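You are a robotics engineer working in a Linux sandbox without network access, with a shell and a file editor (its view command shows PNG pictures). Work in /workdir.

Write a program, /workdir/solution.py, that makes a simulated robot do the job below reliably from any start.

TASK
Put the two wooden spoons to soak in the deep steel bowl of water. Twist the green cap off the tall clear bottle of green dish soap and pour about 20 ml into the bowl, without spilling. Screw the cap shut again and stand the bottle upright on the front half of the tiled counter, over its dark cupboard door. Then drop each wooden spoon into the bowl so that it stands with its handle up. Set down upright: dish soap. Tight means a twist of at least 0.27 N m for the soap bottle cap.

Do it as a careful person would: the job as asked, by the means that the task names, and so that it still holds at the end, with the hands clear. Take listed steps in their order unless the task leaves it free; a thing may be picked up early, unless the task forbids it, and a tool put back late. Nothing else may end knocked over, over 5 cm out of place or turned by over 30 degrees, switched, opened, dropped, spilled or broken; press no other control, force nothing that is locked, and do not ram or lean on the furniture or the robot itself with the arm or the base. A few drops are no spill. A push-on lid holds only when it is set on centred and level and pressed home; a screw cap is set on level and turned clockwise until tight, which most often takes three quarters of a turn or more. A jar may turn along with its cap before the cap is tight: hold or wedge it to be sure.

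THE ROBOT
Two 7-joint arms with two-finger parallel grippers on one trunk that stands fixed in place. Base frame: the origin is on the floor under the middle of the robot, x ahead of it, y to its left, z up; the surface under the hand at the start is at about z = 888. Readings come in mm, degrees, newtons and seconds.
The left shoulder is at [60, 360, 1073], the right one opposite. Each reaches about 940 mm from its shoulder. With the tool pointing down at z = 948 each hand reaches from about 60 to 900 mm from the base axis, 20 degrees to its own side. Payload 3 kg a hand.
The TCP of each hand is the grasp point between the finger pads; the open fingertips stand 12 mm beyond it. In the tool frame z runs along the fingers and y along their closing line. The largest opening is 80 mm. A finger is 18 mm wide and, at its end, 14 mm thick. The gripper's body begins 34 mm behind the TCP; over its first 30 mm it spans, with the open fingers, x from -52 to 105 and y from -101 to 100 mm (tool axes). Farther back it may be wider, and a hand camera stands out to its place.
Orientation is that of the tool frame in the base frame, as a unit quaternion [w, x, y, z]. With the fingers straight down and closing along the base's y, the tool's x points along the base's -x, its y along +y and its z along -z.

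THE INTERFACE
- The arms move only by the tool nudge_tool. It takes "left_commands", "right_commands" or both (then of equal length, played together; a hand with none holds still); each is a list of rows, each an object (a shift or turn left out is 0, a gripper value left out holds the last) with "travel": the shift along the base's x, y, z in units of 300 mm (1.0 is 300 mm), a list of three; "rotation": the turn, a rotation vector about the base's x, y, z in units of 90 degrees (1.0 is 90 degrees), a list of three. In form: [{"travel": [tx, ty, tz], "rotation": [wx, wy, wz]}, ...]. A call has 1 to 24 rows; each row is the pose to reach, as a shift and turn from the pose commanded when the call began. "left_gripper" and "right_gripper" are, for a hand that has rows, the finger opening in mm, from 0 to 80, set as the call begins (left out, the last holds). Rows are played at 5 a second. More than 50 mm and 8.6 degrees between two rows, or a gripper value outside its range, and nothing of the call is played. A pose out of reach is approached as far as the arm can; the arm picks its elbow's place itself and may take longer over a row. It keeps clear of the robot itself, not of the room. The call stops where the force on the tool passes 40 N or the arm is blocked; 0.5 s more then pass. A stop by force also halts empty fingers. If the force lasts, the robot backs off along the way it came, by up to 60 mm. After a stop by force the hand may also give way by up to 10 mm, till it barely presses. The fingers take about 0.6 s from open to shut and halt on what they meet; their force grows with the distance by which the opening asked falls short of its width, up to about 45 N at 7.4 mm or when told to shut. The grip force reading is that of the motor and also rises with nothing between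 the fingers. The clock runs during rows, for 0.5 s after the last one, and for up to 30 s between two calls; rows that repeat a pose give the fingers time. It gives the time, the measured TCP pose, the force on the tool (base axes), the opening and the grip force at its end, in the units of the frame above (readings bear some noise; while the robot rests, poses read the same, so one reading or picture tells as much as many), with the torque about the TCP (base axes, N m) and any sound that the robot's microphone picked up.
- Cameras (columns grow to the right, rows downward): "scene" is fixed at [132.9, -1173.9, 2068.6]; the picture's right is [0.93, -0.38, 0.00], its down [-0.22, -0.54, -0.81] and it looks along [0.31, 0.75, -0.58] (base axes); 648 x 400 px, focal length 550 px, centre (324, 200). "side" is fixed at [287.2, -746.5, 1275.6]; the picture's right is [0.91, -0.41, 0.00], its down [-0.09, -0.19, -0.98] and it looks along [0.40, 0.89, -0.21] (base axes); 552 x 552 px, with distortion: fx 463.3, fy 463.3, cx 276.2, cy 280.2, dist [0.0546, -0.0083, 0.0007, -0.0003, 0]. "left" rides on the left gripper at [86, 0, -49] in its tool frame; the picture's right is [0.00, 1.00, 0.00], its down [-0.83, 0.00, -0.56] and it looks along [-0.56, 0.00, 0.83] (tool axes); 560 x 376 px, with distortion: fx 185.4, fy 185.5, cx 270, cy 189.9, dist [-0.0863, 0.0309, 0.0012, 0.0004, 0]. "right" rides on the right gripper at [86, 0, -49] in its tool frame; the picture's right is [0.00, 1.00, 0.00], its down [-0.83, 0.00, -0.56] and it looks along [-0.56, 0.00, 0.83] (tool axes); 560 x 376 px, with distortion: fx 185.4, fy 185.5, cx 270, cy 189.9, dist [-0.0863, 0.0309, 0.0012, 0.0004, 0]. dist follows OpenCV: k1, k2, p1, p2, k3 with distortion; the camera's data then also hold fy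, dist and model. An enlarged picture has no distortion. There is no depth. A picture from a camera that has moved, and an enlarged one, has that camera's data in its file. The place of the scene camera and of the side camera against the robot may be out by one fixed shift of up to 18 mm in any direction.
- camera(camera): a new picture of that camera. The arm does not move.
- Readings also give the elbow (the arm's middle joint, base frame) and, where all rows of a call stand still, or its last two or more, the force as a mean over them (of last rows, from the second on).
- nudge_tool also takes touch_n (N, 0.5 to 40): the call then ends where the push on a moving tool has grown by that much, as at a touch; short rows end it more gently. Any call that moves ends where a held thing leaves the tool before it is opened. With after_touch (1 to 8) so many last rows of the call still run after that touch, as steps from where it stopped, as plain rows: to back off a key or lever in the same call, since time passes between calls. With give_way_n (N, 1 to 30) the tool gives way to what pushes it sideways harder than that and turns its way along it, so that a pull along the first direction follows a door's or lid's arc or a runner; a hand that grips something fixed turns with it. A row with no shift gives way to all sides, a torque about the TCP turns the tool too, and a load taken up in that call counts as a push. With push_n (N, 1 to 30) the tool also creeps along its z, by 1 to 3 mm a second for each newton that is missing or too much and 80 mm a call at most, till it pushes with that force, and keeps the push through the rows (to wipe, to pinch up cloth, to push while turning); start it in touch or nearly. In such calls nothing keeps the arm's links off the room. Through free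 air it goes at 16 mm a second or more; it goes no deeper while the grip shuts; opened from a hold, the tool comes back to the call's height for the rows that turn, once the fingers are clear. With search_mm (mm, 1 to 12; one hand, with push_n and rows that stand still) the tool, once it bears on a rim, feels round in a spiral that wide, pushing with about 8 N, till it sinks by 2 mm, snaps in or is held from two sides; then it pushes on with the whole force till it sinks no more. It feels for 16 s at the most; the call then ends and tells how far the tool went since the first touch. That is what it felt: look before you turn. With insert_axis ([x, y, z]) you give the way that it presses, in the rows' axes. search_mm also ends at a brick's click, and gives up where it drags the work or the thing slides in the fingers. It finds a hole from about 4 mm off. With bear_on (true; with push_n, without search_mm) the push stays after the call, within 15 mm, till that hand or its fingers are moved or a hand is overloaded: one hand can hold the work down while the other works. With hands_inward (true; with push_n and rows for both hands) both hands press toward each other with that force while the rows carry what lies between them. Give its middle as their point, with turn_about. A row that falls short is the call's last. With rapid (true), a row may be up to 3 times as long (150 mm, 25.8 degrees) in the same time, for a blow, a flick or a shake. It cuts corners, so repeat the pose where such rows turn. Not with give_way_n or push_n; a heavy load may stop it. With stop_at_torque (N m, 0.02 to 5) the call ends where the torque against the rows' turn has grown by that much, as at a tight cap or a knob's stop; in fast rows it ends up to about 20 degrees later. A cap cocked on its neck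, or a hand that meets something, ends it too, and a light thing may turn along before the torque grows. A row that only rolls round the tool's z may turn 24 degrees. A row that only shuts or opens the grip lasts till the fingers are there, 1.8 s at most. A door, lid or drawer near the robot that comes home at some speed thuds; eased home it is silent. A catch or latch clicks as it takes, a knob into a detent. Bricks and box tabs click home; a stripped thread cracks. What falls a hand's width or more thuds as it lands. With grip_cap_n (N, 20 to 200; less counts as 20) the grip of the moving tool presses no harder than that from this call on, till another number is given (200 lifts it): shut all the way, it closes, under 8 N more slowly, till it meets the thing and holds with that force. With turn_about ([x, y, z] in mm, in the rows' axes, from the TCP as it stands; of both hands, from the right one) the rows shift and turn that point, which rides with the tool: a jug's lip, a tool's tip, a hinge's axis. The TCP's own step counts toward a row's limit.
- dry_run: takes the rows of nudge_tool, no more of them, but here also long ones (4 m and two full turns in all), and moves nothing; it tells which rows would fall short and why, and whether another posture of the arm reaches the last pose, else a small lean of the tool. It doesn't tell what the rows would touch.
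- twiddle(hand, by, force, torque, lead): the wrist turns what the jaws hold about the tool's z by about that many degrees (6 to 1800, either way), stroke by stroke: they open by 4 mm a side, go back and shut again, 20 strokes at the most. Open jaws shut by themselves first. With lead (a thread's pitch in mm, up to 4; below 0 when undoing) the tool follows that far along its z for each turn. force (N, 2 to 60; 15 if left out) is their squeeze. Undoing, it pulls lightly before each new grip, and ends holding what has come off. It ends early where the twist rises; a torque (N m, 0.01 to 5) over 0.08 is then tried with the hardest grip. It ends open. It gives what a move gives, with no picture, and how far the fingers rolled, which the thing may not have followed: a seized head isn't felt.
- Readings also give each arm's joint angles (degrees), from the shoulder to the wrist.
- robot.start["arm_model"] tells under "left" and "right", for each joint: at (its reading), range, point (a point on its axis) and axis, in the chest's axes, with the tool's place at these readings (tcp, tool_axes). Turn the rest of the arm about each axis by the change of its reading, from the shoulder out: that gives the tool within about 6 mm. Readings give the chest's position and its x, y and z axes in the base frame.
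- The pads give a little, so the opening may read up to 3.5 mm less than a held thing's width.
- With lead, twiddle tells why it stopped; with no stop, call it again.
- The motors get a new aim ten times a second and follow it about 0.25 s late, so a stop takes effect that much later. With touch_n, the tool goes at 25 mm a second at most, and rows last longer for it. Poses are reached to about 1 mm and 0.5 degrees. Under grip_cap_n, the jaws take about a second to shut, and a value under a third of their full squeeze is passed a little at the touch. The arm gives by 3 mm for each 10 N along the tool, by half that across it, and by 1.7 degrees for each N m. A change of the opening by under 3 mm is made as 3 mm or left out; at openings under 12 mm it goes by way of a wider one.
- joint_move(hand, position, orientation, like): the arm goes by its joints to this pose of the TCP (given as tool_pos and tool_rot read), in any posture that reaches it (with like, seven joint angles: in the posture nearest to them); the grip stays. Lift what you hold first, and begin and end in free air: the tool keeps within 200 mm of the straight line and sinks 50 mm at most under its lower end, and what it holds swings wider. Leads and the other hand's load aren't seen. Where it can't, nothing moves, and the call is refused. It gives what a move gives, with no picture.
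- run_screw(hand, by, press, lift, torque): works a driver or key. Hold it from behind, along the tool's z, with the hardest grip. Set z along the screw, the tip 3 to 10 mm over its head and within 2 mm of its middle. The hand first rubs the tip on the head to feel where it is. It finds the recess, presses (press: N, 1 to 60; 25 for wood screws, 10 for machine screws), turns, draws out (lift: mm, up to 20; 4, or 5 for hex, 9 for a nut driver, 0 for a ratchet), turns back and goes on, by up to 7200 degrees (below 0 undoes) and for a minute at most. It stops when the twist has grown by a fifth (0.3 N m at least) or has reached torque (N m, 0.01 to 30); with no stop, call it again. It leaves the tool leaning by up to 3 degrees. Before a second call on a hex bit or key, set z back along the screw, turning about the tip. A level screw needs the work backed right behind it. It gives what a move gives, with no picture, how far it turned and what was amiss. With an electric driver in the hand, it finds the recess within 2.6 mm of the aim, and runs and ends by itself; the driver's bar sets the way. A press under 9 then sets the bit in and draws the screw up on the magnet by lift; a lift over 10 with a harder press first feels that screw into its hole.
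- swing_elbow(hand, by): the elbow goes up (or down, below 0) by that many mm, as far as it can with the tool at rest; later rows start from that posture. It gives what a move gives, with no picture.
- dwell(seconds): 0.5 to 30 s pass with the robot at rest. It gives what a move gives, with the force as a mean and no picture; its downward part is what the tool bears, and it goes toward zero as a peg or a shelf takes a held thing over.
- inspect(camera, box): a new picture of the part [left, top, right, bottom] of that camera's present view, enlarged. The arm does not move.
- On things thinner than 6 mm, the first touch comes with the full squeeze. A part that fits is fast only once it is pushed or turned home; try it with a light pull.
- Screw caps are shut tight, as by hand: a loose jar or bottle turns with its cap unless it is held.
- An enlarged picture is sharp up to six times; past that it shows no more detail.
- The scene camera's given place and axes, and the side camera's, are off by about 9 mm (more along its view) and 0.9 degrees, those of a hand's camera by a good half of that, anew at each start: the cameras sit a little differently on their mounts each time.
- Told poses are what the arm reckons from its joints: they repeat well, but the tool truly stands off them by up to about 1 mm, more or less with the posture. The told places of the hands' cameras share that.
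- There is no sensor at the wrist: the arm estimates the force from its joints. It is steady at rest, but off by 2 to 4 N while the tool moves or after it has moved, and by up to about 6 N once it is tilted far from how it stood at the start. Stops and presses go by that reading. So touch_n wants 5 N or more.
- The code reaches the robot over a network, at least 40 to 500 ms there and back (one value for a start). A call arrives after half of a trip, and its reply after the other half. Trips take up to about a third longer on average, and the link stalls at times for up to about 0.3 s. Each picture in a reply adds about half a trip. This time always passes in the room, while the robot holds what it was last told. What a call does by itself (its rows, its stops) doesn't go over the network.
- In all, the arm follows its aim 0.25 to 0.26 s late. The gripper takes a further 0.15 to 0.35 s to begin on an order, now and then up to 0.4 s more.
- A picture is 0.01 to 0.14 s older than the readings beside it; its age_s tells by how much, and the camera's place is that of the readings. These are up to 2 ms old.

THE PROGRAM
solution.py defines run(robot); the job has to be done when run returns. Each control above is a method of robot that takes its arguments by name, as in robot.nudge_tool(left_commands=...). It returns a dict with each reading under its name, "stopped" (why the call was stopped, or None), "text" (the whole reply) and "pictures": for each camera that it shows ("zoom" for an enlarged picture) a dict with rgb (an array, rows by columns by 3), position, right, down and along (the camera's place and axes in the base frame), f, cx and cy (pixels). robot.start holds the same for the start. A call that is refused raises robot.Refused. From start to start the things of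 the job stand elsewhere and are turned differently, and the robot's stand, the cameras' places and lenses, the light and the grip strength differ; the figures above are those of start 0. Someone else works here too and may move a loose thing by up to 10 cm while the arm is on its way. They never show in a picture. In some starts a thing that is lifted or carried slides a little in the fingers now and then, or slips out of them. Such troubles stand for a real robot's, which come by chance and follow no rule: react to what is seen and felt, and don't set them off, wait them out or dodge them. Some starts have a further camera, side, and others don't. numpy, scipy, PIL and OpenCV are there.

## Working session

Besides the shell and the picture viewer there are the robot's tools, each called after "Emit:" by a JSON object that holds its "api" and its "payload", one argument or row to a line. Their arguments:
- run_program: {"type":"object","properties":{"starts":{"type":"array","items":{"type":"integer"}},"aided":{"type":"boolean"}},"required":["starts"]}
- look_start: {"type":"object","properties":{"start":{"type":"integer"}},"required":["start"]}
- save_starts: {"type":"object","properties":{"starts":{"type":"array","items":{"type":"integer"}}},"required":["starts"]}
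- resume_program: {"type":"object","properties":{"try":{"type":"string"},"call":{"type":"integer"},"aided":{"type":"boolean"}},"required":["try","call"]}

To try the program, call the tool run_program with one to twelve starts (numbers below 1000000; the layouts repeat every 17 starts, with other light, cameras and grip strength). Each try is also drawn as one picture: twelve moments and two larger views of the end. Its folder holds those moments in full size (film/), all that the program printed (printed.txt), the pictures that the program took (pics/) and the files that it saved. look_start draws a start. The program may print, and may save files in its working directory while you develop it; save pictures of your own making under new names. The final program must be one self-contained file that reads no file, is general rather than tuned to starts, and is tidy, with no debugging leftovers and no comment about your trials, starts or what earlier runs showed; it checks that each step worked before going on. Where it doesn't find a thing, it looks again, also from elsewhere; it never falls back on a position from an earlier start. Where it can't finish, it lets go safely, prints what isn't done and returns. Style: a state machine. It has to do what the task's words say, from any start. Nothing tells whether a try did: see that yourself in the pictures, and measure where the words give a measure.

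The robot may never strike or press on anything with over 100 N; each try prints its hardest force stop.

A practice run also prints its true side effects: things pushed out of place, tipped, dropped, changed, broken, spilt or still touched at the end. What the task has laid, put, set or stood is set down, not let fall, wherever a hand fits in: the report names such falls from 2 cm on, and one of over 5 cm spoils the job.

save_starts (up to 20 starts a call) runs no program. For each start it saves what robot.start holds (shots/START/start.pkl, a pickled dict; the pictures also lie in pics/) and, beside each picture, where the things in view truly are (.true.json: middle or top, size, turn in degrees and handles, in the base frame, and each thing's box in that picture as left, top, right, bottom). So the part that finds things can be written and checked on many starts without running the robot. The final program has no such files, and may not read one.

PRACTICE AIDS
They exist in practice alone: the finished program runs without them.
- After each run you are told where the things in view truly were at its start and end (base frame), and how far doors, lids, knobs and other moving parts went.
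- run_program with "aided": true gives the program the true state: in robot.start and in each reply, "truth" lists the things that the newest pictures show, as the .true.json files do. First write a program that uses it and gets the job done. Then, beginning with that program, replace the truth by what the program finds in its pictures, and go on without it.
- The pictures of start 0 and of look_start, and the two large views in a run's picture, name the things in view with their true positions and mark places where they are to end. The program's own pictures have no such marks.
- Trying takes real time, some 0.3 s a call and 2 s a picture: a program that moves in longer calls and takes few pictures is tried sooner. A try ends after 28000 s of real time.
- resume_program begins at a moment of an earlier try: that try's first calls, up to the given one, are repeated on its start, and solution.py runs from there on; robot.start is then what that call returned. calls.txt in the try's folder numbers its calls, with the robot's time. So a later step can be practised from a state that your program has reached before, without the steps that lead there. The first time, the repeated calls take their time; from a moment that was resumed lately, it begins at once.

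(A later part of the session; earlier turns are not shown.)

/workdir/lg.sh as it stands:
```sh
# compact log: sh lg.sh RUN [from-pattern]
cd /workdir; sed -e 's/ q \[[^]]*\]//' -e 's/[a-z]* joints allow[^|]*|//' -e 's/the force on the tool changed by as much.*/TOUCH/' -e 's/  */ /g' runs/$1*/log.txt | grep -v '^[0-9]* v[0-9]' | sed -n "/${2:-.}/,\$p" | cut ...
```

View /workdir/runs/030_start11/film.png

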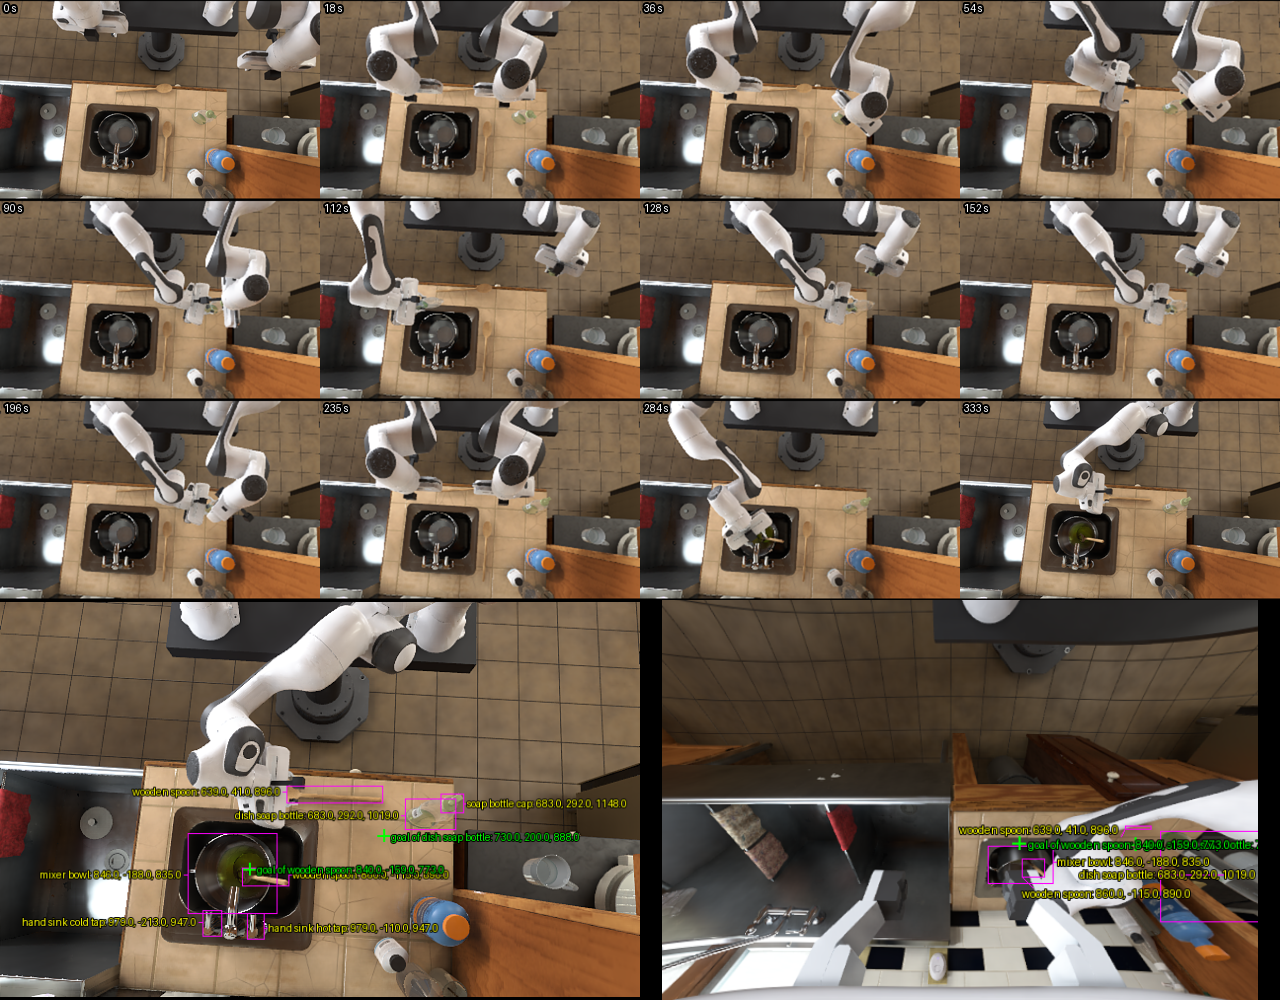

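```bash
cd /workdir && cat dev/g_plan.py dev/h_ways.py dev/i_ways.py
```

```text
# ---------------------------------------------------------------- arm model and way finding

# Balls (x, y, z, radius) in the tool frame that cover fingers, gripper body, camera and wrist housing.
HAND_BALLS = np.array([(0, y, z, 28) for y in (-75, -38, 0, 38, 75) for z in (-61, -85)]
                      + [(0, -25, -16, 16), (0, 25, -16, 16), (*CAMERA_AT, 22), (50, 0, -72, 14),
                         (0, 0, -135, 50), (-62, 0, -125, 28), (0, 0, -195, 55), (0, 0, -230, 50)], float)
NO_LOAD = np.zeros((0, 4))
ARM_RADII = np.array([58, 52, 42, 45, 62, 66, 66, 65], float)

# Fixed things and the things that stand in the corner, in the counter's frame, as upright prisms:
# x from, x to, y from, y to, height from, height to, and the radius by which the outline is grown.
WORKTOP = np.array([(-180, 500, -1500, 1500, -900, 0, 0)], float)
BASIN = np.array([(-8, 225, -517, -212, 0, 15, 0)], float)    # a load that may touch the counter keeps off it
FURNITURE = np.array([
    (415, 900, -1500, 1500, 0, 1500, 0),      # the wall
    (115, 500, 180, 1500, 0, 1500, 0),        # the side panel
    (40, 500, 200, 1500, 400, 1500, 0),       # the shelf with the oven
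    (-60, 500, 230, 1500, 0, 190, 0),         # things on the next counter
    (250, 500, -1500, -650, 0, 280, 0),       # the back of the next sink
    (185, 270, -362, -362, 0, 90, 15),        # the spout
    (249, 249, -414, -310, 0, 86, 28),        # the taps
    (180, 235, 118, 118, 0, 242, 45),         # the bottles in the corner
    (267, 322, 14, 14, 0, 186, 28),
    (332, 400, 78, 160, 0, 290, 32),
], float)


class Arm:
    """Kinematics of one arm for many postures at once."""

    def __init__(self, start, hand):
        model, chest, chest_axes = start["arm_model"][hand], start["chest position"], np.array(start["chest axes"])
        self.side = 1 if hand == "left" else -1
        self.zero, self.range = np.array(model["at"]), np.array(model["range"])
        self.pivots = chest + np.array([*model["point"], model["tcp"]]) @ chest_axes
        self.spins = np.array(model["axis"]) @ chest_axes
        self.spins /= norm(self.spins)[:, None]
        self.cross = np.cross(np.eye(3), self.spins[:, None])
        self.tool = Rotation.from_matrix((np.array(model["tool_axes"]) @ chest_axes).T).as_matrix()

    def forward(self, joints):
        """The joints' points with the TCP last, the joints' axes, and the tool's axes."""
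        angles = np.radians(joints - self.zero)[..., None, None]
        turns = np.eye(3) + np.sin(angles) * self.cross + (1 - np.cos(angles)) * (self.cross @ self.cross)
        points, spins, axes = [np.tile(self.pivots[0], (len(joints), 1))], [], np.eye(3)
        for i in range(7):
            axes = axes @ turns[:, i]
            spins.append(axes @ self.spins[i])
            points.append(points[-1] + axes @ (self.pivots[i + 1] - self.pivots[i]))
        return np.stack(points, 1), np.stack(spins, 1), axes @ self.tool

    def follow(self, joints, poses):
        """The nearest postures that reach the poses, and how far they miss them."""
        goal = axes_of(poses)
        for step in range(4):
            points, spins, axes = self.forward(joints)
            miss = np.c_[(poses[:, :3] - points[:, 7]) / 300, np.cross(axes, goal, axis=1).sum(2) / 2]
            if step == 3:
                return joints, norm(miss) * 300
            jacobian = np.concatenate([np.cross(spins, points[:, 7:] - points[:, :7]) / 300, spins], 2)
            square = jacobian.transpose(0, 2, 1) @ jacobian + 2e-3 * np.eye(6)
            joints = joints + np.degrees(jacobian @ np.linalg.solve(square, miss[..., None]))[..., 0]

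    def slack(self, joints):
        """How many degrees the posture keeps from the joints' limits and from a stretched elbow."""
        limits = np.minimum(joints - self.range[:, 0], self.range[:, 1] - joints).min(-1)
        return np.minimum(limits, joints[..., 3] - 30)

    def balls(self, joints, load=NO_LOAD):
        """Centres and radii of balls that cover the arm, the hand and its load."""
        points, spins, axes = self.forward(joints)
        elbow, wrist, aside = points[:, 3], points[:, 4], self.side * spins[:, 5]
        forearm = wrist - elbow
        arm = np.stack([wrist, wrist - 75 * aside, elbow + 0.75 * forearm - 70 * aside,
                        elbow + 0.55 * forearm - 40 * aside, elbow + 0.35 * forearm,
                        elbow - 45 * spins[:, 3], elbow + 45 * spins[:, 3], (points[:, 1] + points[:, 2]) / 2], 1)
        held = np.concatenate([np.broadcast_to(part, (len(joints), *part.shape[-2:])) for part in (HAND_BALLS, load)], 1)
        centres = points[:, 7:] + held[..., :3] @ axes.transpose(0, 2, 1)
        return np.concatenate([arm, centres], 1), np.c_[np.tile(ARM_RADII, (len(joints), 1)), held[..., 3]]


def prism_distance(points, prisms):
    """From each point to the nearest prism; below 0 inside one."""
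    points, prisms = points.astype(np.float32)[..., None], prisms.astype(np.float32).T
    x, y, z = (np.maximum(prisms[2 * i] - points[..., i, :], points[..., i, :] - prisms[2 * i + 1]) for i in range(3))
    flat = np.hypot(np.maximum(x, 0), np.maximum(y, 0)) + np.minimum(np.maximum(x, y), 0) - prisms[6]
    return (np.hypot(np.maximum(flat, 0), np.maximum(z, 0)) + np.minimum(np.maximum(flat, z), 0)).min(-1, initial=1e3)


class Ways:
    """Candidate ways of one hand, followed side by side; those that fail drop out as they go.

    A way's merit is 1 with ample room and joint range all along it, and 0 at the least that will do.
    A hand that stands cramped at the start may go on if it gains room.
    """

    def __init__(self, planner, hand, pose, joints):
        self.planner, self.hand, self.arm = planner, hand, planner.arms[hand]
        self.start_pose, self.start_joints = pose, joints[None]
        self.notes = {"pose": pose[None], "joints": joints[None], "merit": np.ones(1)}

    def __getitem__(self, name):
        return self.notes[name]

    def __len__(self):
        return len(self["merit"])

    def note(self, **values):
        self.notes.update({name: np.array(value) for name, value in values.items()})

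    def keep(self, which):
        self.notes = {name: values[which] for name, values in self.notes.items()}

    def branch(self, **options):
        """Split each way into one for every combination of the options."""
        which, *values = choices(np.arange(len(self)), *options.values())
        self.keep(which)
        self.note(**dict(zip(options, values)))

    def turn_to(self, yaw):
        """Split each way into the turns left and right to a yaw (noted as "yaw")."""
        self.note(yaw=self["pose"][:, 3] + (yaw - self["pose"][:, 3]) % 360)
        self.branch(round_about=(0, -360))
        self.note(yaw=self["yaw"] + self["round_about"])
        self.keep(abs(self["yaw"] - self["pose"][:, 3]) < 300)

    def go(self, name, poses, load=None, ignore=(), spare=()):
        """Extend each way in a straight line to its pose, which is noted under name.

        Things named in ignore count neither for the arm nor for its load; those in spare count for the arm alone.
        """
        self.note(**{name: np.broadcast_to(poses, (len(self), 5)), "origin": self["pose"]})
        if not len(self):
            return
        count = len(between(self["pose"], self[name], 35.0, 12.0))
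        cramped = 12 - self.planner.room(self.hand, self.start_joints, NO_LOAD, ignore, spare)[0]
        least_slack = min(8, self.arm.slack(self.start_joints)[0] - 3)
        for share in np.arange(1, count + 1) / count:
            pose = self["origin"] + share * (self[name] - self["origin"])
            joints, miss = self.arm.follow(self["joints"], pose)
            room = self.planner.room(self.hand, joints, NO_LOAD if load is None else self[load], ignore, spare)
            room += np.maximum(cramped - norm(pose[:, :3] - self.start_pose[:3]) / 8, 0)
            merit = np.min([self["merit"], (room - 6) / 30, (self.arm.slack(joints) - least_slack) / 20, 2 - miss], 0)
            self.note(pose=pose, joints=joints, merit=merit)
            self.keep(merit > 0)
            if not len(self):
                return

    def rank(self, bonus, count):
        """Keep the count best ways, the best first."""
        self.keep(np.argsort(-(self["merit"] + bonus), kind="stable")[:count])

    def best_of_each(self, name):
        """Of ranked ways that share a value of this note, keep the best one."""
        self.keep(np.sort(np.unique(self[name], return_index=True)[1]))

    def first(self):
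        return {name: values[0] for name, values in self.notes.items()}


class Planner:
    """What stands where, and how much room a posture leaves."""

    def __init__(self, rig, start, counter):
        self.rig, self.counter = rig, counter
        self.arms = {hand: Arm(start, hand) for hand in HANDS}
        self.things = {"furniture": FURNITURE, "basin": BASIN}

    def put(self, name, *columns):
        """Note a thing as upright cylinders, each (point on its top, length, radius)."""
        tops = [(*self.counter.local(top), length, radius) for top, length, radius in columns]
        self.things[name] = np.reshape([(x, x, y, y, h - length, h, radius) for x, y, h, length, radius in tops], (-1, 7))

    def put_spoons(self, name, spoons):
        self.put(name, *[(point + 9 * UP, 18, 9) for spoon in spoons for point in spoon.at(np.linspace(20, SPOON - 6, 12))])

    def ways(self, hand):
        return Ways(self, hand, self.rig.pose(hand), self.rig.joints(hand))

    def room(self, hand, joints, load, ignore, spare):
        centres, radii = self.arms[hand].balls(joints, load)
        local, own = self.counter.local(centres), len(ARM_RADII) + len(HAND_BALLS)
        rooms = [3 * (prism_distance(local[:, :own], WORKTOP) - radii[:, :own])]    # its height is sure: less room will do
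        for part, skipped in ((slice(own), (*ignore, "basin")), (slice(own, None), (*ignore, *spare))):
            prisms = np.concatenate([prisms for name, prisms in self.things.items() if name not in skipped])
            rooms.append(prism_distance(local[:, part], prisms) - radii[:, part])
        if "other hand" not in ignore:
            other = HANDS[hand == "left"]
            others, sizes = (values[0] for values in self.arms[other].balls(self.rig.joints(other)[None]))
            rooms.append((spatial.distance.cdist(centres.reshape(-1, 3), others) - sizes).min(1).reshape(radii.shape) - radii)
        return np.concatenate(rooms, 1).min(1)


# ---------------------------------------------------------------- the ways that the job needs

WAIST, SHORT = 100.0, 8.0           # the bottle is held this high, the TCP this far short of its axis
LIP = np.array([162.0, 0.0, 20.0])  # the lower edge of its mouth in the tool frame
BOTTLE_BALLS = np.array([(x, 0, SHORT, r) for x, r in ((-65, 42), (0, 34), (60, 37), (110, 30), (150, 15))], float)
CAP_GRIP = 262.0


def route(ways, target, **options):
    """Extend the ways to a pose, straight or by way of higher ground nearer the robot."""
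    ways.note(target=np.broadcast_to(target, (len(ways), 5)))
    ways.turn_to(ways["target"][:, 3])
    ways.branch(level=(0, 1130, 1240, 1340), nearer=(0, 150))
    ways.note(target=pose_at(ways["target"][:, :3], ways["yaw"], ways["target"][:, 4]))
    for name, end in (("up", "pose"), ("over", "target")):
        via = ways[end].copy()
        via[:, 0] -= ways["nearer"] * (name == "over")
        via[:, 2] = np.maximum(via[:, 2], ways["level"])
        ways.go(name, via, **options)
    ways.go("end", ways["target"], **options)
    ways.rank(-ways["level"] / 8000 - ways["nearer"] / 1000, len(ways))


def carry_ways(planner, foot, place, twist):
    """The left hand, from over the bottle, takes it by the cap to a place and turns it by twist."""
    ways = planner.ways("left")
    ways.branch(share=(0, 0.5, 1))
    yaw = ways["pose"][:, 3] - ways["share"] * twist
    ways.note(first=yaw, last=yaw + twist)
    for name, point, height, yaw in (("hover", foot, 75, "first"), ("grip", foot, 0, "first"),
                                     ("put", place, 0, "last"), ("off", place, 75, "last")):
        ways.go(name, pose_at(point + (CAP_GRIP + height) * UP, ways[yaw]), ignore=("bottle",))
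    ways.rank(-ways["share"] / 10, 1)
    return ways


def hold_ways(ways, foot, azimuth):
    """The right hand comes level to the bottle's waist."""
    ways.note(foot=foot, azimuth=azimuth)
    ways.turn_to(ways["azimuth"] - 180)
    for name, back, height, lean in (("high", 230, 230, -50), ("before", 85, WAIST, -90), ("hold", SHORT, WAIST, -90)):
        point = ways["foot"] - back * heading(ways["azimuth"]) + height * UP
        ways.go(name, pose_at(point, ways["yaw"], lean), ignore=("bottle", "other hand"))


def pour_pose(lip, yaw, tilt):
    return carrying(LIP, lip, yaw, tilt - 90)


def pour_ways(ways, bowl, ignore=()):
    """The held bottle goes up, over to the bowl, and tips about its lip."""
    ways.branch(aim=np.arange(80, 125, 10))
    ways.note(load=np.tile(BOTTLE_BALLS, (len(ways), 1, 1)),
              yaw=ways["pose"][:, 3] + wrap(ways["aim"] - 180 - ways["pose"][:, 3]),
              lip=bowl.centre - 15 * heading(ways["aim"]) + [-15, 0, 60])
    options = {"load": "load", "ignore": ("bottle", *ignore), "spare": ("basin", "bowl", "flat spoons")}
    ways.go("lifted", moved(ways["pose"], 50 * UP), **options)
    for name, shift, tilt in (("away", (-100, 150, 250), 20), ("near", (-125, 30, 170), 50),
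                              ("ready", (0, 0, 40), 80), ("level", (0, 0, 0), 92), ("tipped", (0, 0, 0), 112)):
        ways.go(name, pour_pose(ways["lip"] + shift, ways["yaw"], tilt), **options)


def gauge_poses(foot, azimuth):
    """Poses from which the left camera sees the soap's level, the best first."""
    rise, aside, distance, aim = choices((30, 38, 46), (10, 25, 40), (300, 250), (0, 6))
    yaw = azimuth - 90 - aside
    eye = foot + distance[:, None] * (np.sin(np.radians(rise))[:, None] * UP - np.cos(np.radians(rise))[:, None] * heading(yaw))
    return carrying(CAMERA_AT, eye + 10 * UP, yaw, 56 - rise - aim)


def gauge_ways(planner, foot, azimuth, ignore=()):
    """The left hand goes from over the bottle to where it can read the level."""
    ways, poses = planner.ways("left"), gauge_poses(foot, azimuth)
    ways.go("above", pose_at(foot + (CAP_GRIP + 60) * UP, ways["pose"][0, 3]), ignore=ignore)
    ways.branch(index=np.arange(len(poses)))
    ways.turn_to(poses[ways["index"], 3])
    ways.note(gauge=pose_at(poses[ways["index"], :3], ways["yaw"], poses[ways["index"], 4]))
    ways.go("aside", pose_at(at_height(ways["gauge"], foot[2] + CAP_GRIP + 40), ways["yaw"]), ignore=ignore)
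    ways.go("gauge", ways["gauge"], ignore=ignore)
    ways.rank(-ways["index"] / 30, 1)
    return ways


def free_places(counter, spoons):
    """Places over the cupboard door that are clear of the spoons, and how well each keeps out of the arms' way."""
    x, y = choices(np.arange(-70, 71, 20), np.arange(-50, 91, 20))
    places, clear = counter.place(x, y), np.ones(len(x), bool)
    for spoon in spoons:
        clear &= spatial.distance.cdist(places, spoon.at(np.linspace(0, SPOON, 30))).min(1) > 70
    return places[clear], (y - 0.5 * x)[clear] / 200


def plan_work(planner, bowl, spoons):
    """Choose where and how turned the bottle stands while it is open. Returns its foot and azimuth."""
    ways, (places, worth) = planner.ways("right"), free_places(planner.counter, spoons)
    ways.branch(index=np.arange(len(places)), azimuth=np.arange(50, 95, 10))
    hold_ways(ways, places[ways["index"]], ways["azimuth"])
    ways.rank(0.5 * worth[ways["index"]], 120)
    pour_ways(ways, bowl, ("other hand",))
    ways.rank(0.5 * worth[ways["index"]], len(ways))
    best = (-np.inf, None, None)
    ways.best_of_each("index")
    for i in range(min(len(ways), 30)):
        gauge = gauge_ways(planner, ways["foot"][i], ways["azimuth"][i], ("other hand", "bottle"))
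        if len(gauge):
            merit = min(ways["merit"][i], gauge["merit"][0]) + 0.5 * worth[ways["index"][i]] - gauge["index"][0] / 30
            if merit > best[0]:
                best = (merit, ways["foot"][i], ways["azimuth"][i])
        if best[0] > ways["merit"][i] + 0.5 * worth[ways["index"][i]] - 0.1:
            break
    if best[1] is None:
        raise Trouble("there is no place where both hands can work on the bottle")
    return best[1:]


# ---------------------------------------------------------------- the ways with a spoon

HOVER = 110.0                        # a spoon is looked at from this far over its grip
DROPS = (16.0, 58.0)                 # it is let go this high over the bowl's bottom, or over one with a spoon on it
BALANCE = 135.0                      # its middle of mass lies this far behind its tip
HANDY = np.array([450.0, -250.0])    # where the right hand has the most ways of taking it
OPEN_COUNTER = (-40.0, -120.0)       # in the counter's frame


def skimming(rake):
    """The TCP's height with the fingertips just clear of the counter."""
    return 1.5 + 12 * np.cos(np.radians(rake)) + 9 * abs(np.sin(np.radians(rake)))


def spoon_balls(tip, way):
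    """Balls that lie within a spoon, from its tip and direction."""
    distances, radii = np.array([22.0, 55, 100, 140, 180, 220, 260, 292]), [8, 8, 0, 0, 0, 0, 0, 0]
    centres = tip[..., None, :] - distances[:, None] * way[..., None, :]
    return vector(*np.moveaxis(centres, -1, 0), radii)


def spoon_pose(ways, tip, way):
    """The poses in which the spoon, held as noted in the ways, has this tip and direction."""
    yaw = azimuth_of(way) + 90 * (1 - ways["flip"])
    pitch = np.degrees(np.arcsin(way[..., 2] / norm(way)))
    return carrying(ways["tip"], tip, yaw, ways["flip"] * (ways["rake"] + pitch))


def aim_at(ways, name, poses):
    """Note the poses under name, once for each way round to their yaw."""
    ways.note(**{name: poses})
    ways.turn_to(ways[name][:, 3])
    ways.note(**{name: pose_at(ways[name][:, :3], ways["yaw"], ways[name][:, 4])})


def grip_ways(planner, hand, spoon, backs, rakes):
    """A hand takes a spoon by the handle: back from the tip, raked toward the head, its camera to either end."""
    ways = planner.ways(hand)
    ways.branch(back=backs, flip=(1, -1), rake=rakes)
    ways.keep(ways["flip"] * ways["rake"] < 16)
    cos, sin, flip = np.cos(np.radians(ways["rake"])), np.sin(np.radians(ways["rake"])), ways["flip"]
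    way = vector(-flip * cos, 0, sin)
    over = skimming(ways["rake"]) - HANDLE / 2
    tip = over[:, None] * vector(flip * sin, 0, cos) + ways["back"][:, None] * way
    ways.note(tip=tip, load=spoon_balls(tip, way), kind=np.arange(len(ways)))
    route(ways, moved(spoon_pose(ways, spoon.tip, spoon.way), HOVER * UP))
    ways.best_of_each("kind")
    ways.go("grip", moved(ways["pose"], -HOVER * UP))
    return ways


def soak_ways(planner, hand, spoon, bowl, steep):
    """A spoon is taken near the end of its handle and goes head first into the bowl, to lean on the rim.

    It stands steeper, and stays so, on the high side of a tilted bowl: steep allows no other.
    It touches nothing while it is held, as a light push rocks the bowl.
    """
    ways = grip_ways(planner, hand, spoon, (205, 230, 250, 270), (-15, 0, 12, 22))
    ways.go("lifted", moved(ways["pose"], 60 * UP))
    ways.go("raised", moved(ways["pose"], 130 * UP))
    ways.branch(side=np.arange(0, 360, 15), gap=(20, 50))
    rise = heading(ways["side"]) @ bowl.axes[2]
    ways.keep((rise >= 0.4 * rise.max(initial=0) - 0.02) | (not steep))
    out = heading(ways["side"]) @ bowl.axes.T
    tip, rim = bowl.bottom - 12 * out + DROPS[0] * UP, bowl.centre + (RIM_RADIUS - ways["gap"][:, None]) * out
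    crowding = sum(np.clip(1 - prism_distance(planner.counter.local(bowl.centre + radius * out), planner.things[name]) / room, 0, 1)
                   for name, radius, room in (("standing spoons", 90, 50), ("flat spoons", 150, 170)))
    ways.note(flaw=crowding / 2 + 2 * (0.15 - out[:, 2]) + ways["gap"] / 120)
    aim_at(ways, "soak", spoon_pose(ways, tip, tip - rim))
    ways.go("above", moved(ways["soak"], (BOWL_DEPTH + 50) * UP), load="load")
    drop = DROPS[len(planner.things["standing spoons"]) > 0]
    ways.go("soak", moved(ways["soak"], (drop - DROPS[0]) * UP), load="load", spare=("basin", "bowl", "standing spoons"))
    ways.go("clear", moved(ways["soak"], -70 * axes_of(ways["soak"])[..., 2]))
    ways.note(worth=-ways["flaw"] - abs(ways["rake"]) / 100 - ways["back"] / 250)
    ways.rank(ways["worth"], 1)
    return ways


def lying_places(planner, tried):
    """Tips and directions with which a spoon would lie flat on free counter, unlike those tried."""
    counter = planner.counter
    x, y, yaw = choices((-95, -40, 20, 80), (-70, -115, -160, -240, -330), np.arange(0, 360, 30))
    ways = heading(yaw + counter.yaw)
    tips = counter.place(x, y, HANDLE / 2) + ways * SPOON / 2
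    local = counter.local(spoon_balls(tips, ways)[..., :3])
    free = (inside(local[..., 0], local[..., 1], TILES, 8) & ~inside(local[..., 0], local[..., 1], SINK, -15)).all(1)
    free &= prism_distance(local, np.concatenate(list(planner.things.values()))).min(1) > 45
    for spoon in tried:
        free &= norm(tips - spoon.tip) + norm(tips - SPOON * ways - spoon.at(SPOON)) > 110
    return tips[free], ways[free]


def shift_ways(planner, hand, spoon, bowl, tried):
    """A spoon is taken anywhere along its handle and laid nearer: carried if the grip is firm, else drawn along."""
    ways = grip_ways(planner, hand, spoon, (100, 135, 180, 230, 270), (-45, -30, -15, 0, 15, 30, 45))
    ways.note(lift=np.where(abs(ways["back"] - BALANCE) * (abs(ways["rake"]) - 15) < 1100, 55, 8))
    ways.note(ease=ways["lift"] / 200 - abs(ways["rake"]) / 150 - abs(ways["back"] - BALANCE) / 700)
    ways.rank(ways["ease"], 14)
    ways.go("lifted", moved(ways["pose"], ways["lift"][:, None] * UP))
    ways.branch(draw=(0, 120, 240))
    inward = spoon.way * np.sign(spoon.way @ (planner.counter.place(*OPEN_COUNTER) - spoon.at(SPOON / 2)))
    ways.go("drawn", moved(ways["pose"], np.outer(ways["draw"], inward)), load="load")
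    tips, directions = lying_places(planner, tried)
    ways.branch(index=np.arange(len(tips)))
    aim_at(ways, "put", spoon_pose(ways, tips[ways["index"]], directions[ways["index"]]))
    ways.go("brought", moved(ways["put"], ways["lift"][:, None] * UP), load="load")
    ways.go("put", ways["put"])
    ways.go("clear", moved(ways["put"], 90 * UP))
    handles = (tips - 230 * directions)[ways["index"], :2]
    ways.note(worth=ways["ease"] + 2 * np.minimum(ways["merit"], 0.5) - norm(handles - HANDY) / 300
              - abs(ways["put"][:, 3] - ways["grip"][:, 3]) / 600)
    ways.rank(ways["worth"], len(ways))
    ways.best_of_each("index")
    for i, index in enumerate(ways["index"][:8]):    # the best place from which it goes into the bowl with ease
        then = soak_ways(planner, "right", Spoon(tips[index], directions[index]), bowl, True)
        if len(then) and then["merit"][0] > 0.5:
            ways["worth"][i] += 1
            break
    ways.rank(ways["worth"], 1)
    return ways


def nudge_ways(planner, hand, spoon):
    """The shut fingers go behind a spoon's handle and draw it sideways, toward open counter."""
    ways, push = planner.ways(hand), np.cross(UP, spoon.way)
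    push *= np.sign(push @ (planner.counter.place(*OPEN_COUNTER) - spoon.at(SPOON / 2)))
    ways.branch(back=(110, 150, 180, 205, 230, 280), flip=(1, -1), rake=(0, 12, 22, 40), twist=(-25, 0, 25))
    ways.note(kind=np.arange(len(ways)))
    point = at_height(spoon.at(ways["back"]) - 24 * push, TOP + 1 + skimming(ways["rake"]))
    yaw = azimuth_of(push) + 90 * (1 + ways["flip"]) + ways["twist"]
    route(ways, pose_at(point + HOVER * UP, yaw, ways["flip"] * ways["rake"]))
    ways.best_of_each("kind")
    ways.go("grip", moved(ways["pose"], -HOVER * UP))
    ways.go("drawn", moved(ways["pose"], 100 * push))
    ways.go("clear", moved(ways["pose"], 90 * UP))
    ways.note(worth=ways["back"] / 400 - abs(ways["twist"]) / 200)
    ways.rank(ways["worth"], 1)
    return ways


def plan_step(planner, bowl, spoon, others, standing, tried):
    """The best way to get on with a spoon, with the state that takes it, the hand and the spoon; or None."""
    planner.put_spoons("flat spoons", others)
    planner.put_spoons("standing spoons", standing)
    for state, least, find in (("soak_spoon", 0.25, lambda hand: soak_ways(planner, hand, spoon, bowl, len(tried) < 3)),
                               ("shift_spoon", 0.0, lambda hand: shift_ways(planner, hand, spoon, bowl, [spoon, *tried])),
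                               ("soak_spoon", 0.0, lambda hand: soak_ways(planner, hand, spoon, bowl, False)),
                               ("nudge_spoon", 0.0, lambda hand: nudge_ways(planner, hand, spoon))):
        steps = [dict(ways.first(), state=state, hand=ways.hand, spoon=spoon) for ways in map(find, HANDS)
                 if len(ways) and ways["merit"][0] > least]
        if steps:
            return max(steps, key=lambda step: step["merit"] + step["worth"])
    return None


def plan_spoons(planner, bowl, spoons, standing, tried):
    """The next step: with the nearer spoon, unless its handle, standing in the bowl, would bar the way to the other."""
    near, *others = sorted(spoons, key=lambda spoon: spoon.at(SPOON / 2)[0])
    step = plan_step(planner, bowl, near, others, standing, tried)
    if others and (step is None or step["state"] == "soak_spoon"):
        later = step and plan_step(planner, bowl, others[0], [], [leaning_spoon(bowl, step["side"], -30)], tried)
        if not later or later["merit"] < 0.2:
            first = plan_step(planner, bowl, others[0], [near], standing, tried)
            if first and (not later or first["merit"] > later["merit"] + 0.1):
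                step = first
    if step is None:
        raise Trouble("no hand can get at a spoon")
    return step
```

```bash
cd /workdir && cat dev/load.py && grep -E '^18[2-6] ' runs/030_start11/log.txt | cut -c1-250 && cat dev/a_base.py dev/b_rig.py
```

```text
import sys; sys.path.insert(0,'.'); sys.path.insert(0,'dev')
import glob as _g
for _f in sorted(_g.glob('dev/[a-z]_*.py')): exec(compile(open(_f).read(),_f,'exec'))
NOHOOK=1; exec(open('dev/dbg.py').read())
from truth import things
from mont import mont
def L(d,n): return pickle.load(open(f'runs/{d}/{n}.pkl','rb'))
def poseof(r,h):
    b=Rig.__new__(Rig); b.now=r; return b.tool(h)
_m={}
def mountof(d,h):
    import os
    f=f'runs/{d}/{h}_mount.pkl'
    if not os.path.exists(f):
        (a,r),(o,_)=L(d,h+'_f0'),L(d,h+'_f80'); pickle.dump(find_mount(View(a),View(o),poseof(r,h))[0],open(f,'wb'))
    return pickle.load(open(f,'rb'))
def LV(d,n,h):
    p,r=L(d,n); f,r2=L(d,h+'_full'); t=tile_colour(View(f,poseof(r2,h)[1]@mountof(d,h)),counterof(d)); return View(p,poseof(r,h)[1]@mountof(d,h),t)
def counterof(d):
    o,yaw=L(d,'counter'); return Counter(o[0],o[1],yaw)
def u8(a,k,o=128): return np.clip(o+a*k,0,255).astype(np.uint8)[::-1,::-1].copy()
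def RV(f):
    d,p,r=pickle.load(open(f,'rb')); v=View.__new__(View); v.__dict__=d; v.pose=p; v.now=r; return v
import glob,re
def jobat(f):
    d=f.rsplit('/',1)[0]; n=int(re.search(r'/v(\d+)',f)[1])
    st=[f for f in sorted(glob.glob(d+'/state_[0-9]*.pkl')) if int(f[-7:-4])<n]; return _load(open(st[-1],'rb').read())[1]
def tile(ims,w,cols,out='v/st.png'):
    ims=[cv2.resize(i if i.ndim==3 else cv2.cvtColor(i,cv2.COLOR_GRAY2BGR),(w,int(w*i.shape[0]/i.shape[1]))) for i in ims]
    H=max(i.shape[0] for i in ims); ims=[np.pad(i,((0,H-i.shape[0]),(0,0),(0,0))) for i in ims]; ims+=[ims[0]*0]*(-len(ims)%cols)
    cv2.imwrite(out,np.vstack([np.hstack(ims[i:i+cols]) for i in range(0,len(ims),cols)]))
def G1(p): return sorted(glob.glob('runs/'+p+'*'))[0]
182 t325 nudge l  [639.6  -8.2 959.8 270.1 -45. ] F [ 1.2  0.1 -0.2] w 9.8 q [51, 57, -18, 52, -20, 102, -51] 
183 t328 nudge l {'touch_n': 6} [638.8  -8.3 904.1 270.1 -45. ] F [ 1.2 -0.3  0.1] w 9.8 q [51, 60, -17, 55, -19, 97, -49] 
184 t330 nudge l {'left_gripper': 15.8} [638.8  -8.3 904.2 270.1 -45. ] F [ 1.2 -0.4  0.6] w 15.8 q [51, 60, -17, 55, -19, 97, -49] 
185 t331 nudge l {'left_gripper': 40.0} [638.8  -8.3 904.1 270.1 -45. ] F [ 1.2 -0.3  0.6] w 39.8 q [51, 60, -17, 55, -19, 97, -49] 
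186 t333 nudge l  [637.5 -39.2 935.5 269.9 -45. ] F [ 0.9 -1.3 -0.1] w 39.8 q [49, 73, -18, 26, -18, 112, -53] left hand out of reach, approached as far as the arm can: row 4 (row 4: the arm is stretched; short by 16.0 mm and 0.0 degrees) | left join
import cv2
import numpy as np
from scipy import ndimage, optimize, spatial
from scipy.spatial.transform import Rotation

# Lengths are in mm, angles in degrees, volumes in ml; places are in the base frame.
# A pose is [x, y, z, yaw, lean]: fingers down and the camera facing yaw, swung toward yaw by lean.
UP = np.array([0.0, 0.0, 1.0])
HANDS = ("left", "right")
CAMERA_AT = np.array([86.0, 0.0, -49.0])    # a hand camera's place in its tool frame


class Trouble(Exception):
    """A step did not work."""


# ---------------------------------------------------------------- geometry

def turn(vector):
    return Rotation.from_rotvec(np.radians(vector)).as_matrix()


def turn_of(matrix):
    return np.degrees(Rotation.from_matrix(matrix).as_rotvec())


def vector(*parts):
    return np.stack(np.broadcast_arrays(*parts), -1).astype(float)


def heading(azimuth):
    return vector(np.cos(np.radians(azimuth)), np.sin(np.radians(azimuth)), 0)


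def azimuth_of(way):
    return np.degrees(np.arctan2(way[..., 1], way[..., 0]))


def wrap(angle, period=360.0):
    return (angle + period / 2) % period - period / 2


def norm(way):
    return np.linalg.norm(way, axis=-1)


def at_height(point, z):
    return vector(point[..., 0], point[..., 1], z)


def pose_at(point, yaw=0.0, lean=0.0):
    return vector(*np.moveaxis(np.asarray(point), -1, 0), yaw, lean)


def moved(pose, shift):
    return pose_at(pose[..., :3] + shift, pose[..., 3], pose[..., 4])


def axes_of(pose):
    """The tool's x, y and z axes, as the columns of a matrix."""
    ahead, lean = heading(pose[..., 3]), np.radians(pose[..., 4:])
    return np.stack([-np.cos(lean) * ahead - np.sin(lean) * UP, np.cross(UP, ahead),
                     np.sin(lean) * ahead - np.cos(lean) * UP], -1)


def carrying(point, target, yaw, lean):
    """The pose that brings a point of the tool frame to the target."""
    pose = pose_at(target, yaw, lean)
    return moved(pose, -(axes_of(pose) @ np.asarray(point, float)[..., None])[..., 0])


def between(a, b, step, swing):
    """Poses along the straight way from pose a (left out) to pose b."""
    change = b - a
    count = np.max(np.maximum(norm(change[..., :3]) / step, norm(change[..., 3:]) / swing))
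    return [a + change * share for share in np.linspace(0, 1, max(int(np.ceil(count)), 1) + 1)[1:]]


def choices(*options):
    """Every combination of the options, as one flat array for each."""
    return [values.ravel() for values in np.meshgrid(*options, indexing="ij")]


def grid(rectangle, cell):
    return np.meshgrid(*(np.arange(low, high, cell) for low, high in rectangle), indexing="ij")


def corners(centre, reach):
    return centre + vector(*choices((-1, 1), (-1, 1), (-1, 1))) * reach


def polish(cost, guess, steps):
    """The nearest minimum of cost."""
    simplex = np.array(guess) + np.eye(len(guess) + 1, len(guess)) * steps
    return optimize.minimize(cost, guess, method="Nelder-Mead", options={"initial_simplex": simplex, "xatol": 0.02})


# ---------------------------------------------------------------- the robot

class Rig:
    """The robot's controls in terms of poses."""

    def __init__(self, robot):
        self.robot, self.now = robot, robot.start
        self.yaw = dict.fromkeys(HANDS, 0.0)

    def call(self, name, **args):
        reply = getattr(self.robot, name)(**args)
        if "left_tool_pos" in reply:
            self.now = reply
        return reply

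    def tool(self, hand):
        w, x, y, z = self.now[hand + "_tool_rot"]
        return np.array(self.now[hand + "_tool_pos"], float), Rotation.from_quat([x, y, z, w]).as_matrix()

    def pose(self, hand):
        point, axes = self.tool(hand)
        yaw = self.yaw[hand] + wrap(azimuth_of(axes[:, 1]) - 90 - self.yaw[hand])
        return pose_at(point, yaw, np.degrees(np.arctan2(axes[:, 2] @ heading(yaw), -axes[2, 2])))

    def joints(self, hand):
        return np.array(self.now[hand + "_joint angles"], float)

    def width(self, hand):
        return self.now[hand + "_grip_width"]

    def move(self, hand, *poses, step=40.0, swing=8.0, **options):
        """Go through the poses in straight lines. Returns why the hand stopped early, or None."""
        poses = [self.pose(hand), *poses]
        way = [pose for a, b in zip(poses, poses[1:]) for pose in between(a, b, step, swing)] + poses[-1:]
        while way:
            point, axes = self.tool(hand)
            part, way = way[:20], way[20:]
            rows = [{"travel": ((pose[:3] - point) / 300).tolist(),
                     "rotation": (turn_of(axes_of(pose) @ axes.T) / 90).tolist()} for pose in part]
            stopped = self.call("nudge_tool", **{hand + "_commands": rows}, **options)["stopped"]
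            self.yaw[hand] = part[-1][3]
            if stopped:
                return stopped
        return None

    def reach(self, hand, *poses, **options):
        """A move that has to arrive."""
        stopped = self.move(hand, *poses, **options)
        if stopped or norm(self.pose(hand)[:3] - poses[-1][:3]) > 8:
            raise Trouble(f"the {hand} hand did not arrive ({stopped or 'out of reach'})")

    def shift(self, hand, by, **options):
        return self.move(hand, moved(self.pose(hand), by), **options)

    def grip(self, hand, width):
        """Set the opening; fingers that catch on what is under them are raised a little. Returns the opening."""
        for _ in range(4):
            rows = [{"travel": [0, 0, 0]}] * 3
            if not self.call("nudge_tool", **{hand + "_commands": rows, hand + "_gripper": float(width)})["stopped"]:
                break
            self.shift(hand, 1.2 * UP)
        return self.width(hand)

    def wait(self, seconds):
        self.call("dwell", seconds=float(seconds))
```

```bash
cd /workdir && sh lg.sh 030_start5 'choose_spoon' 200 | grep -v find_ | head -90
```

```text
===== choose_spoon 116
117 t231 nudge l [ 329.6 400.4 1300. 360.2 0.3] F [-0.2 1.3 -0.2] w 70.6 
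118 t234 nudge r [ 330.1 -450.5 1299.7 -0.3 -0.2] F [-1.8 0.6 0.5] w 79.6 
 plan_spoons state=soak_spoon hand=right spoon=Spoon[603.7 -61.4 894. ] az 70 p -0 m 0.77 merit=0.50 back=250 flip=1 rake=0 side=0 gap=50 8.8s
===== soak_spoon 118
119 t247 nudge r {'right_gripper': 45.0} [ 569.5 -155.3 1011.9 70.2 0. ] F [-2.2 -0.3 0.3] w 44.5 
121 t249 nudge r [ 566.6 -155.3 926.2 68.7 0.2] F [-0.8 -2. 0. ] w 44.5 
123 t252 nudge r {'touch_n': 8} [ 566.5 -155.1 901.6 68.4 0.1] F [-1.3 0.2 0.6] w 44.5 
124 t254 nudge r {'right_gripper': 0.0} [ 566.4 -154.9 901.8 68.4 -0.1] F [-2.2 -1.5 1.1] w 10.9 
 truth ('spoon', ([603, -62, 896], 69, 1))
125 t256 nudge r [ 567. -155.7 961.3 68.9 0.1] F [-1.4 -0.3 -2.1] w 11.3 
 truth ('spoon', ([602, -62, 955], 69, 1))
126 t260 nudge r [ 820.5 -186.8 1198.3 145.9 -60.2] F [-2.1 1. -0.7] w 11.3 
 truth ('spoon', ([784, -161, 1108], 146, 61))
127 t262 nudge r [ 856.7 -193. 1214.1 157.2 -68.6] F [-1.8 -0.4 -1.4] w 11.3 
 truth ('spoon', ([828, -180, 1118], 158, 69))
128 t269 nudge r {'touch_n': 8} [ 856.7 -191.6 1048.6 157.2 -68.6] F [-1.2 -0.5 -0.1] w 11.3 
 truth ('spoon', ([828, -179, 953], 158, 69))
129 t272 nudge r {'touch_n': 5} [ 856.3 -192.5 1017.8 157.2 -69.1] F [-1. 0.6 0.8] w 11.3 
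 truth ('spoon', ([828, -180, 922], 158, 70))
130 t274 nudge r {'right_gripper': 17.3} [ 856.3 -192.5 1017.8 157.2 -69.1] F [-1. 0.5 1.3] w 17.2 
 truth ('spoon', ([839, -183, 884], 168, 59))
131 t275 nudge r {'right_gripper': 50.0} [ 856.3 -192.5 1017.8 157.2 -69.1] F [-1. 0.5 1.2] w 50.3 
 truth ('spoon', ([839, -174, 884], 169, 52))
132 t277 nudge r [ 795.4 -167. 1042.3 157.2 -69.3] F [-1.4 -0.4 -0.4] w 50.3 
===== survey 132
133 t282 nudge r [ 516.1 -192.1 1210.4 21.2 -9.3] F [ 0.3 -0.6 0. ] w 50.3 
134 t284 nudge r [ 622.5 -197.7 1238.4 0.1 0.1] F [-0.6 -1.1 0.2] w 50.3 
135 t288 nudge l [ 622.3 112.7 1238.2 360.2 -0.5] F [-0.7 1.8 0.5] w 70.6 
===== choose_spoon 142
143 t296 nudge l [ 329.8 400.2 1299.7 360. 0.3] F [ 0.8 1.5 -0.1] w 70.6 
144 t300 nudge r [ 329.6 -450.1 1299.7 0.1 0. ] F [-0.4 -0.7 0.8] w 50.3 
 plan_spoons state=shift_spoon hand=left spoon=Spoon[918.4 64.5 894. ] az -12 p -0 m 0.74 merit=0.79 back=230 flip=-1 rake=15 lift=55 draw=0 put=[632.6 47.5 903.4 209.9 -15. ] 6.3s
===== shift_spoon 144
145 t311 nudge l {'left_gripper': 45.0} [ 603.4 158.1 1254.7 213.6 -11.3] F [1.3 0.9 0.5] w 45.2 
146 t315 nudge l {'left_gripper': 45.0} [ 839.6 81.6 1013.3 167.8 -15.2] F [-0.7 0.9 -0.8] w 45.2 
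 truth ('bottle', ([1038, 278, 1008], 170, 0))
148 t318 nudge l [832. 84.7 928. 167.8 -15. ] F [1. 1.4 0.1] w 45.2 
 truth ('spoon', ([883, 108, 896], -10, 0))
PRINT shift spoon: the spoon is no longer where it lay
===== free_hands 149
150 t320 nudge l {'left_gripper': 80.0} [832. 84.6 928.2 167.8 -15.1] F [1.1 1.4 0.5] w 80.0 
151 t322 nudge l [ 808.8 89.3 1015. 167.8 -15.1] F [-0.3 0.1 1.4] w 80.0 
===== survey 151
152 t327 nudge l [ 668. 107.3 1184.6 314.2 -3.2] F [ 0.2 1.1 -0.7] w 80.0 
153 t330 nudge l [ 621.7 113. 1237.7 359.9 -0.2] F [ 1.4 1.2 -0.4] w 80.0 
154 t331 swing l {'by': 300} [ 621.7 113. 1237.6 359.9 -0.2] F [ 1.5 1.2 -0.3] w 80.0 
155 t334 nudge r [ 621.9 -197. 1237.8 0.1 0. ] F [-1.2 -1. 0.3] w 50.3 
===== choose_spoon 162
163 t343 nudge r [ 330.3 -450.5 1300.1 0. 0. ] F [-2.1 -1. -0.7] w 50.3 
164 t346 nudge l [ 329.7 400.1 1300.2 359.9 -0.1] F [ 1.8 0.7 -0.2] w 80.0 
 plan_spoons state=shift_spoon hand=left spoon=Spoon[889.2 108.9 894. ] az -10 p -0 m 0.70 merit=0.49 back=135 flip=-1 rake=45 lift=55 draw=0 put=[587.3 57.3 904.3 269.9 -45. ] 4.8s
===== shift_spoon 164
165 t356 nudge l {'left_gripper': 45.0} [ 651.4 176.9 1339.8 215.6 -34. ] F [0.5 2.3 1. ] w 44.9 
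166 t360 nudge l {'left_gripper': 45.0} [ 904. 105.7 1014.1 169.6 -44.8] F [-0.1 0. 1. ] w 44.9 
 truth ('bottle', ([1038, 278, 1008], 170, 0))
168 t362 nudge l [902.7 106.1 929.8 168.5 -45.6] F [1.1 1.2 1.7] w 44.9 
170 t365 nudge l {'touch_n': 8} [903.9 105.4 904.3 168.2 -44.5] F [0.6 1.9 2. ] w 44.9 
171 t367 nudge l {'left_gripper': 0.0} [903.9 105.5 904.3 168.2 -44.6] F [0.6 2. 2.1] w 9.8 
 truth ('spoon', ([883, 109, 896], -11, 2))
172 t369 nudge l [903.6 105.8 959. 168.3 -45.3] F [ 0.8 0.9 -1.1] w 9.8 
 truth ('spoon', ([883, 109, 950], -11, 2))
173 t373 nudge l [586.9 57.1 960. 269.8 -45.1] F [0.9 1.6 0.1] w 9.8 
 truth ('spoon', ([587, 36, 951], 90, 3))
174 t376 nudge l {'touch_n': 6} [587.6 57.5 904.7 270.2 -44.8] F [1.3 0.9 3.3] w 9.8 
 truth ('spoon', ([588, 36, 896], 90, 3))
175 t378 nudge l {'left_gripper': 15.8} [587.7 57.5 904.3 270.1 -44.5] F [2.4 1.6 3.3] w 16.0 
 truth ('spoon', ([588, 36, 896], 90, 2))
176 t380 nudge l {'left_gripper': 40.0} [587.8 57.5 904.2 270.2 -44.4] F [2.4 1.7 3.9] w 39.8 
 truth ('spoon', ([588, 36, 896], 90, 1))
177 t382 nudge l [587.7 -5.5 967.9 270.2 -44.8] F [ 1.1 1.3 -1.4] w 39.8 
 truth ('spoon', ([588, 36, 896], 90, 0))
===== survey 177
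178 t386 nudge l [ 622.1 112.6 1238.4 359.7 -0.2] F [ 0.3 1.6 -1.2] w 39.8 
179 t389 swing l {'by': 300} [ 622.3 113.1 1238.3 359.7 -0.2] F [ 1.6 1.4 -0.3] w 39.8 
180 t392 nudge r [ 621.7 -197.2 1237.8 0. 0.1] F [-2.6 -1.9 -0.6] w 50.3 
===== choose_spoon 187
188 t401 nudge r [ 329.7 -450.2 1299.9 -0.1 0.1] F [-1.2 -0.3 -1.1] w 50.3 
189 t404 nudge l [ 329.6 400.4 1299.5 360.1 -0.1] F [0.9 1. 1.9] w 39.8 
 plan_spoons state=soak_spoon hand=right spoon=Spoon[591.2 35.9 894. ] az 90 p -0 m 0.76 merit=1.00 back=230 flip=1 rake=0 side=345 gap=50 2.9s
===== soak_spoon 189
190 t412 nudge r {'right_gripper': 45.0} [ 591.9 -44.9 1011.1 90.3 -0.2] F [-2.3 -0.8 0.6] w 45.2 
192 t414 nudge r [589.5 -44.1 926.9 89.8 -0.5] F [-1.5 -1.3 0.2] w 45.2 
194 t417 nudge r {'touch_n': 8} [588.9 -44.2 901.3 89.4 0.2] F [-2. -1.2 1.5] w 45.2 
195 t419 nudge r {'right_gripper': 0.0} [588.9 -44.1 901.3 89.4 0.2] F [-2.2 -1.2 1.3] w 10.9 
 truth ('spoon', ([589, 36, 896], 90, 1))
196 t421 nudge r [588.9 -43.6 961.6 89.7 0.2] F [-1.3 -1.2 -2.2] w 10.9 
 truth ('spoon', ([589, 37, 956], 90, 0))
197 t426 nudge r [ 848.1 -209.4 1192.2 141.8 -66.1] F [-2.7 -0.1 0.2] w 10.9 
 truth ('spoon', ([827, -192, 1116], 142, 66))
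```

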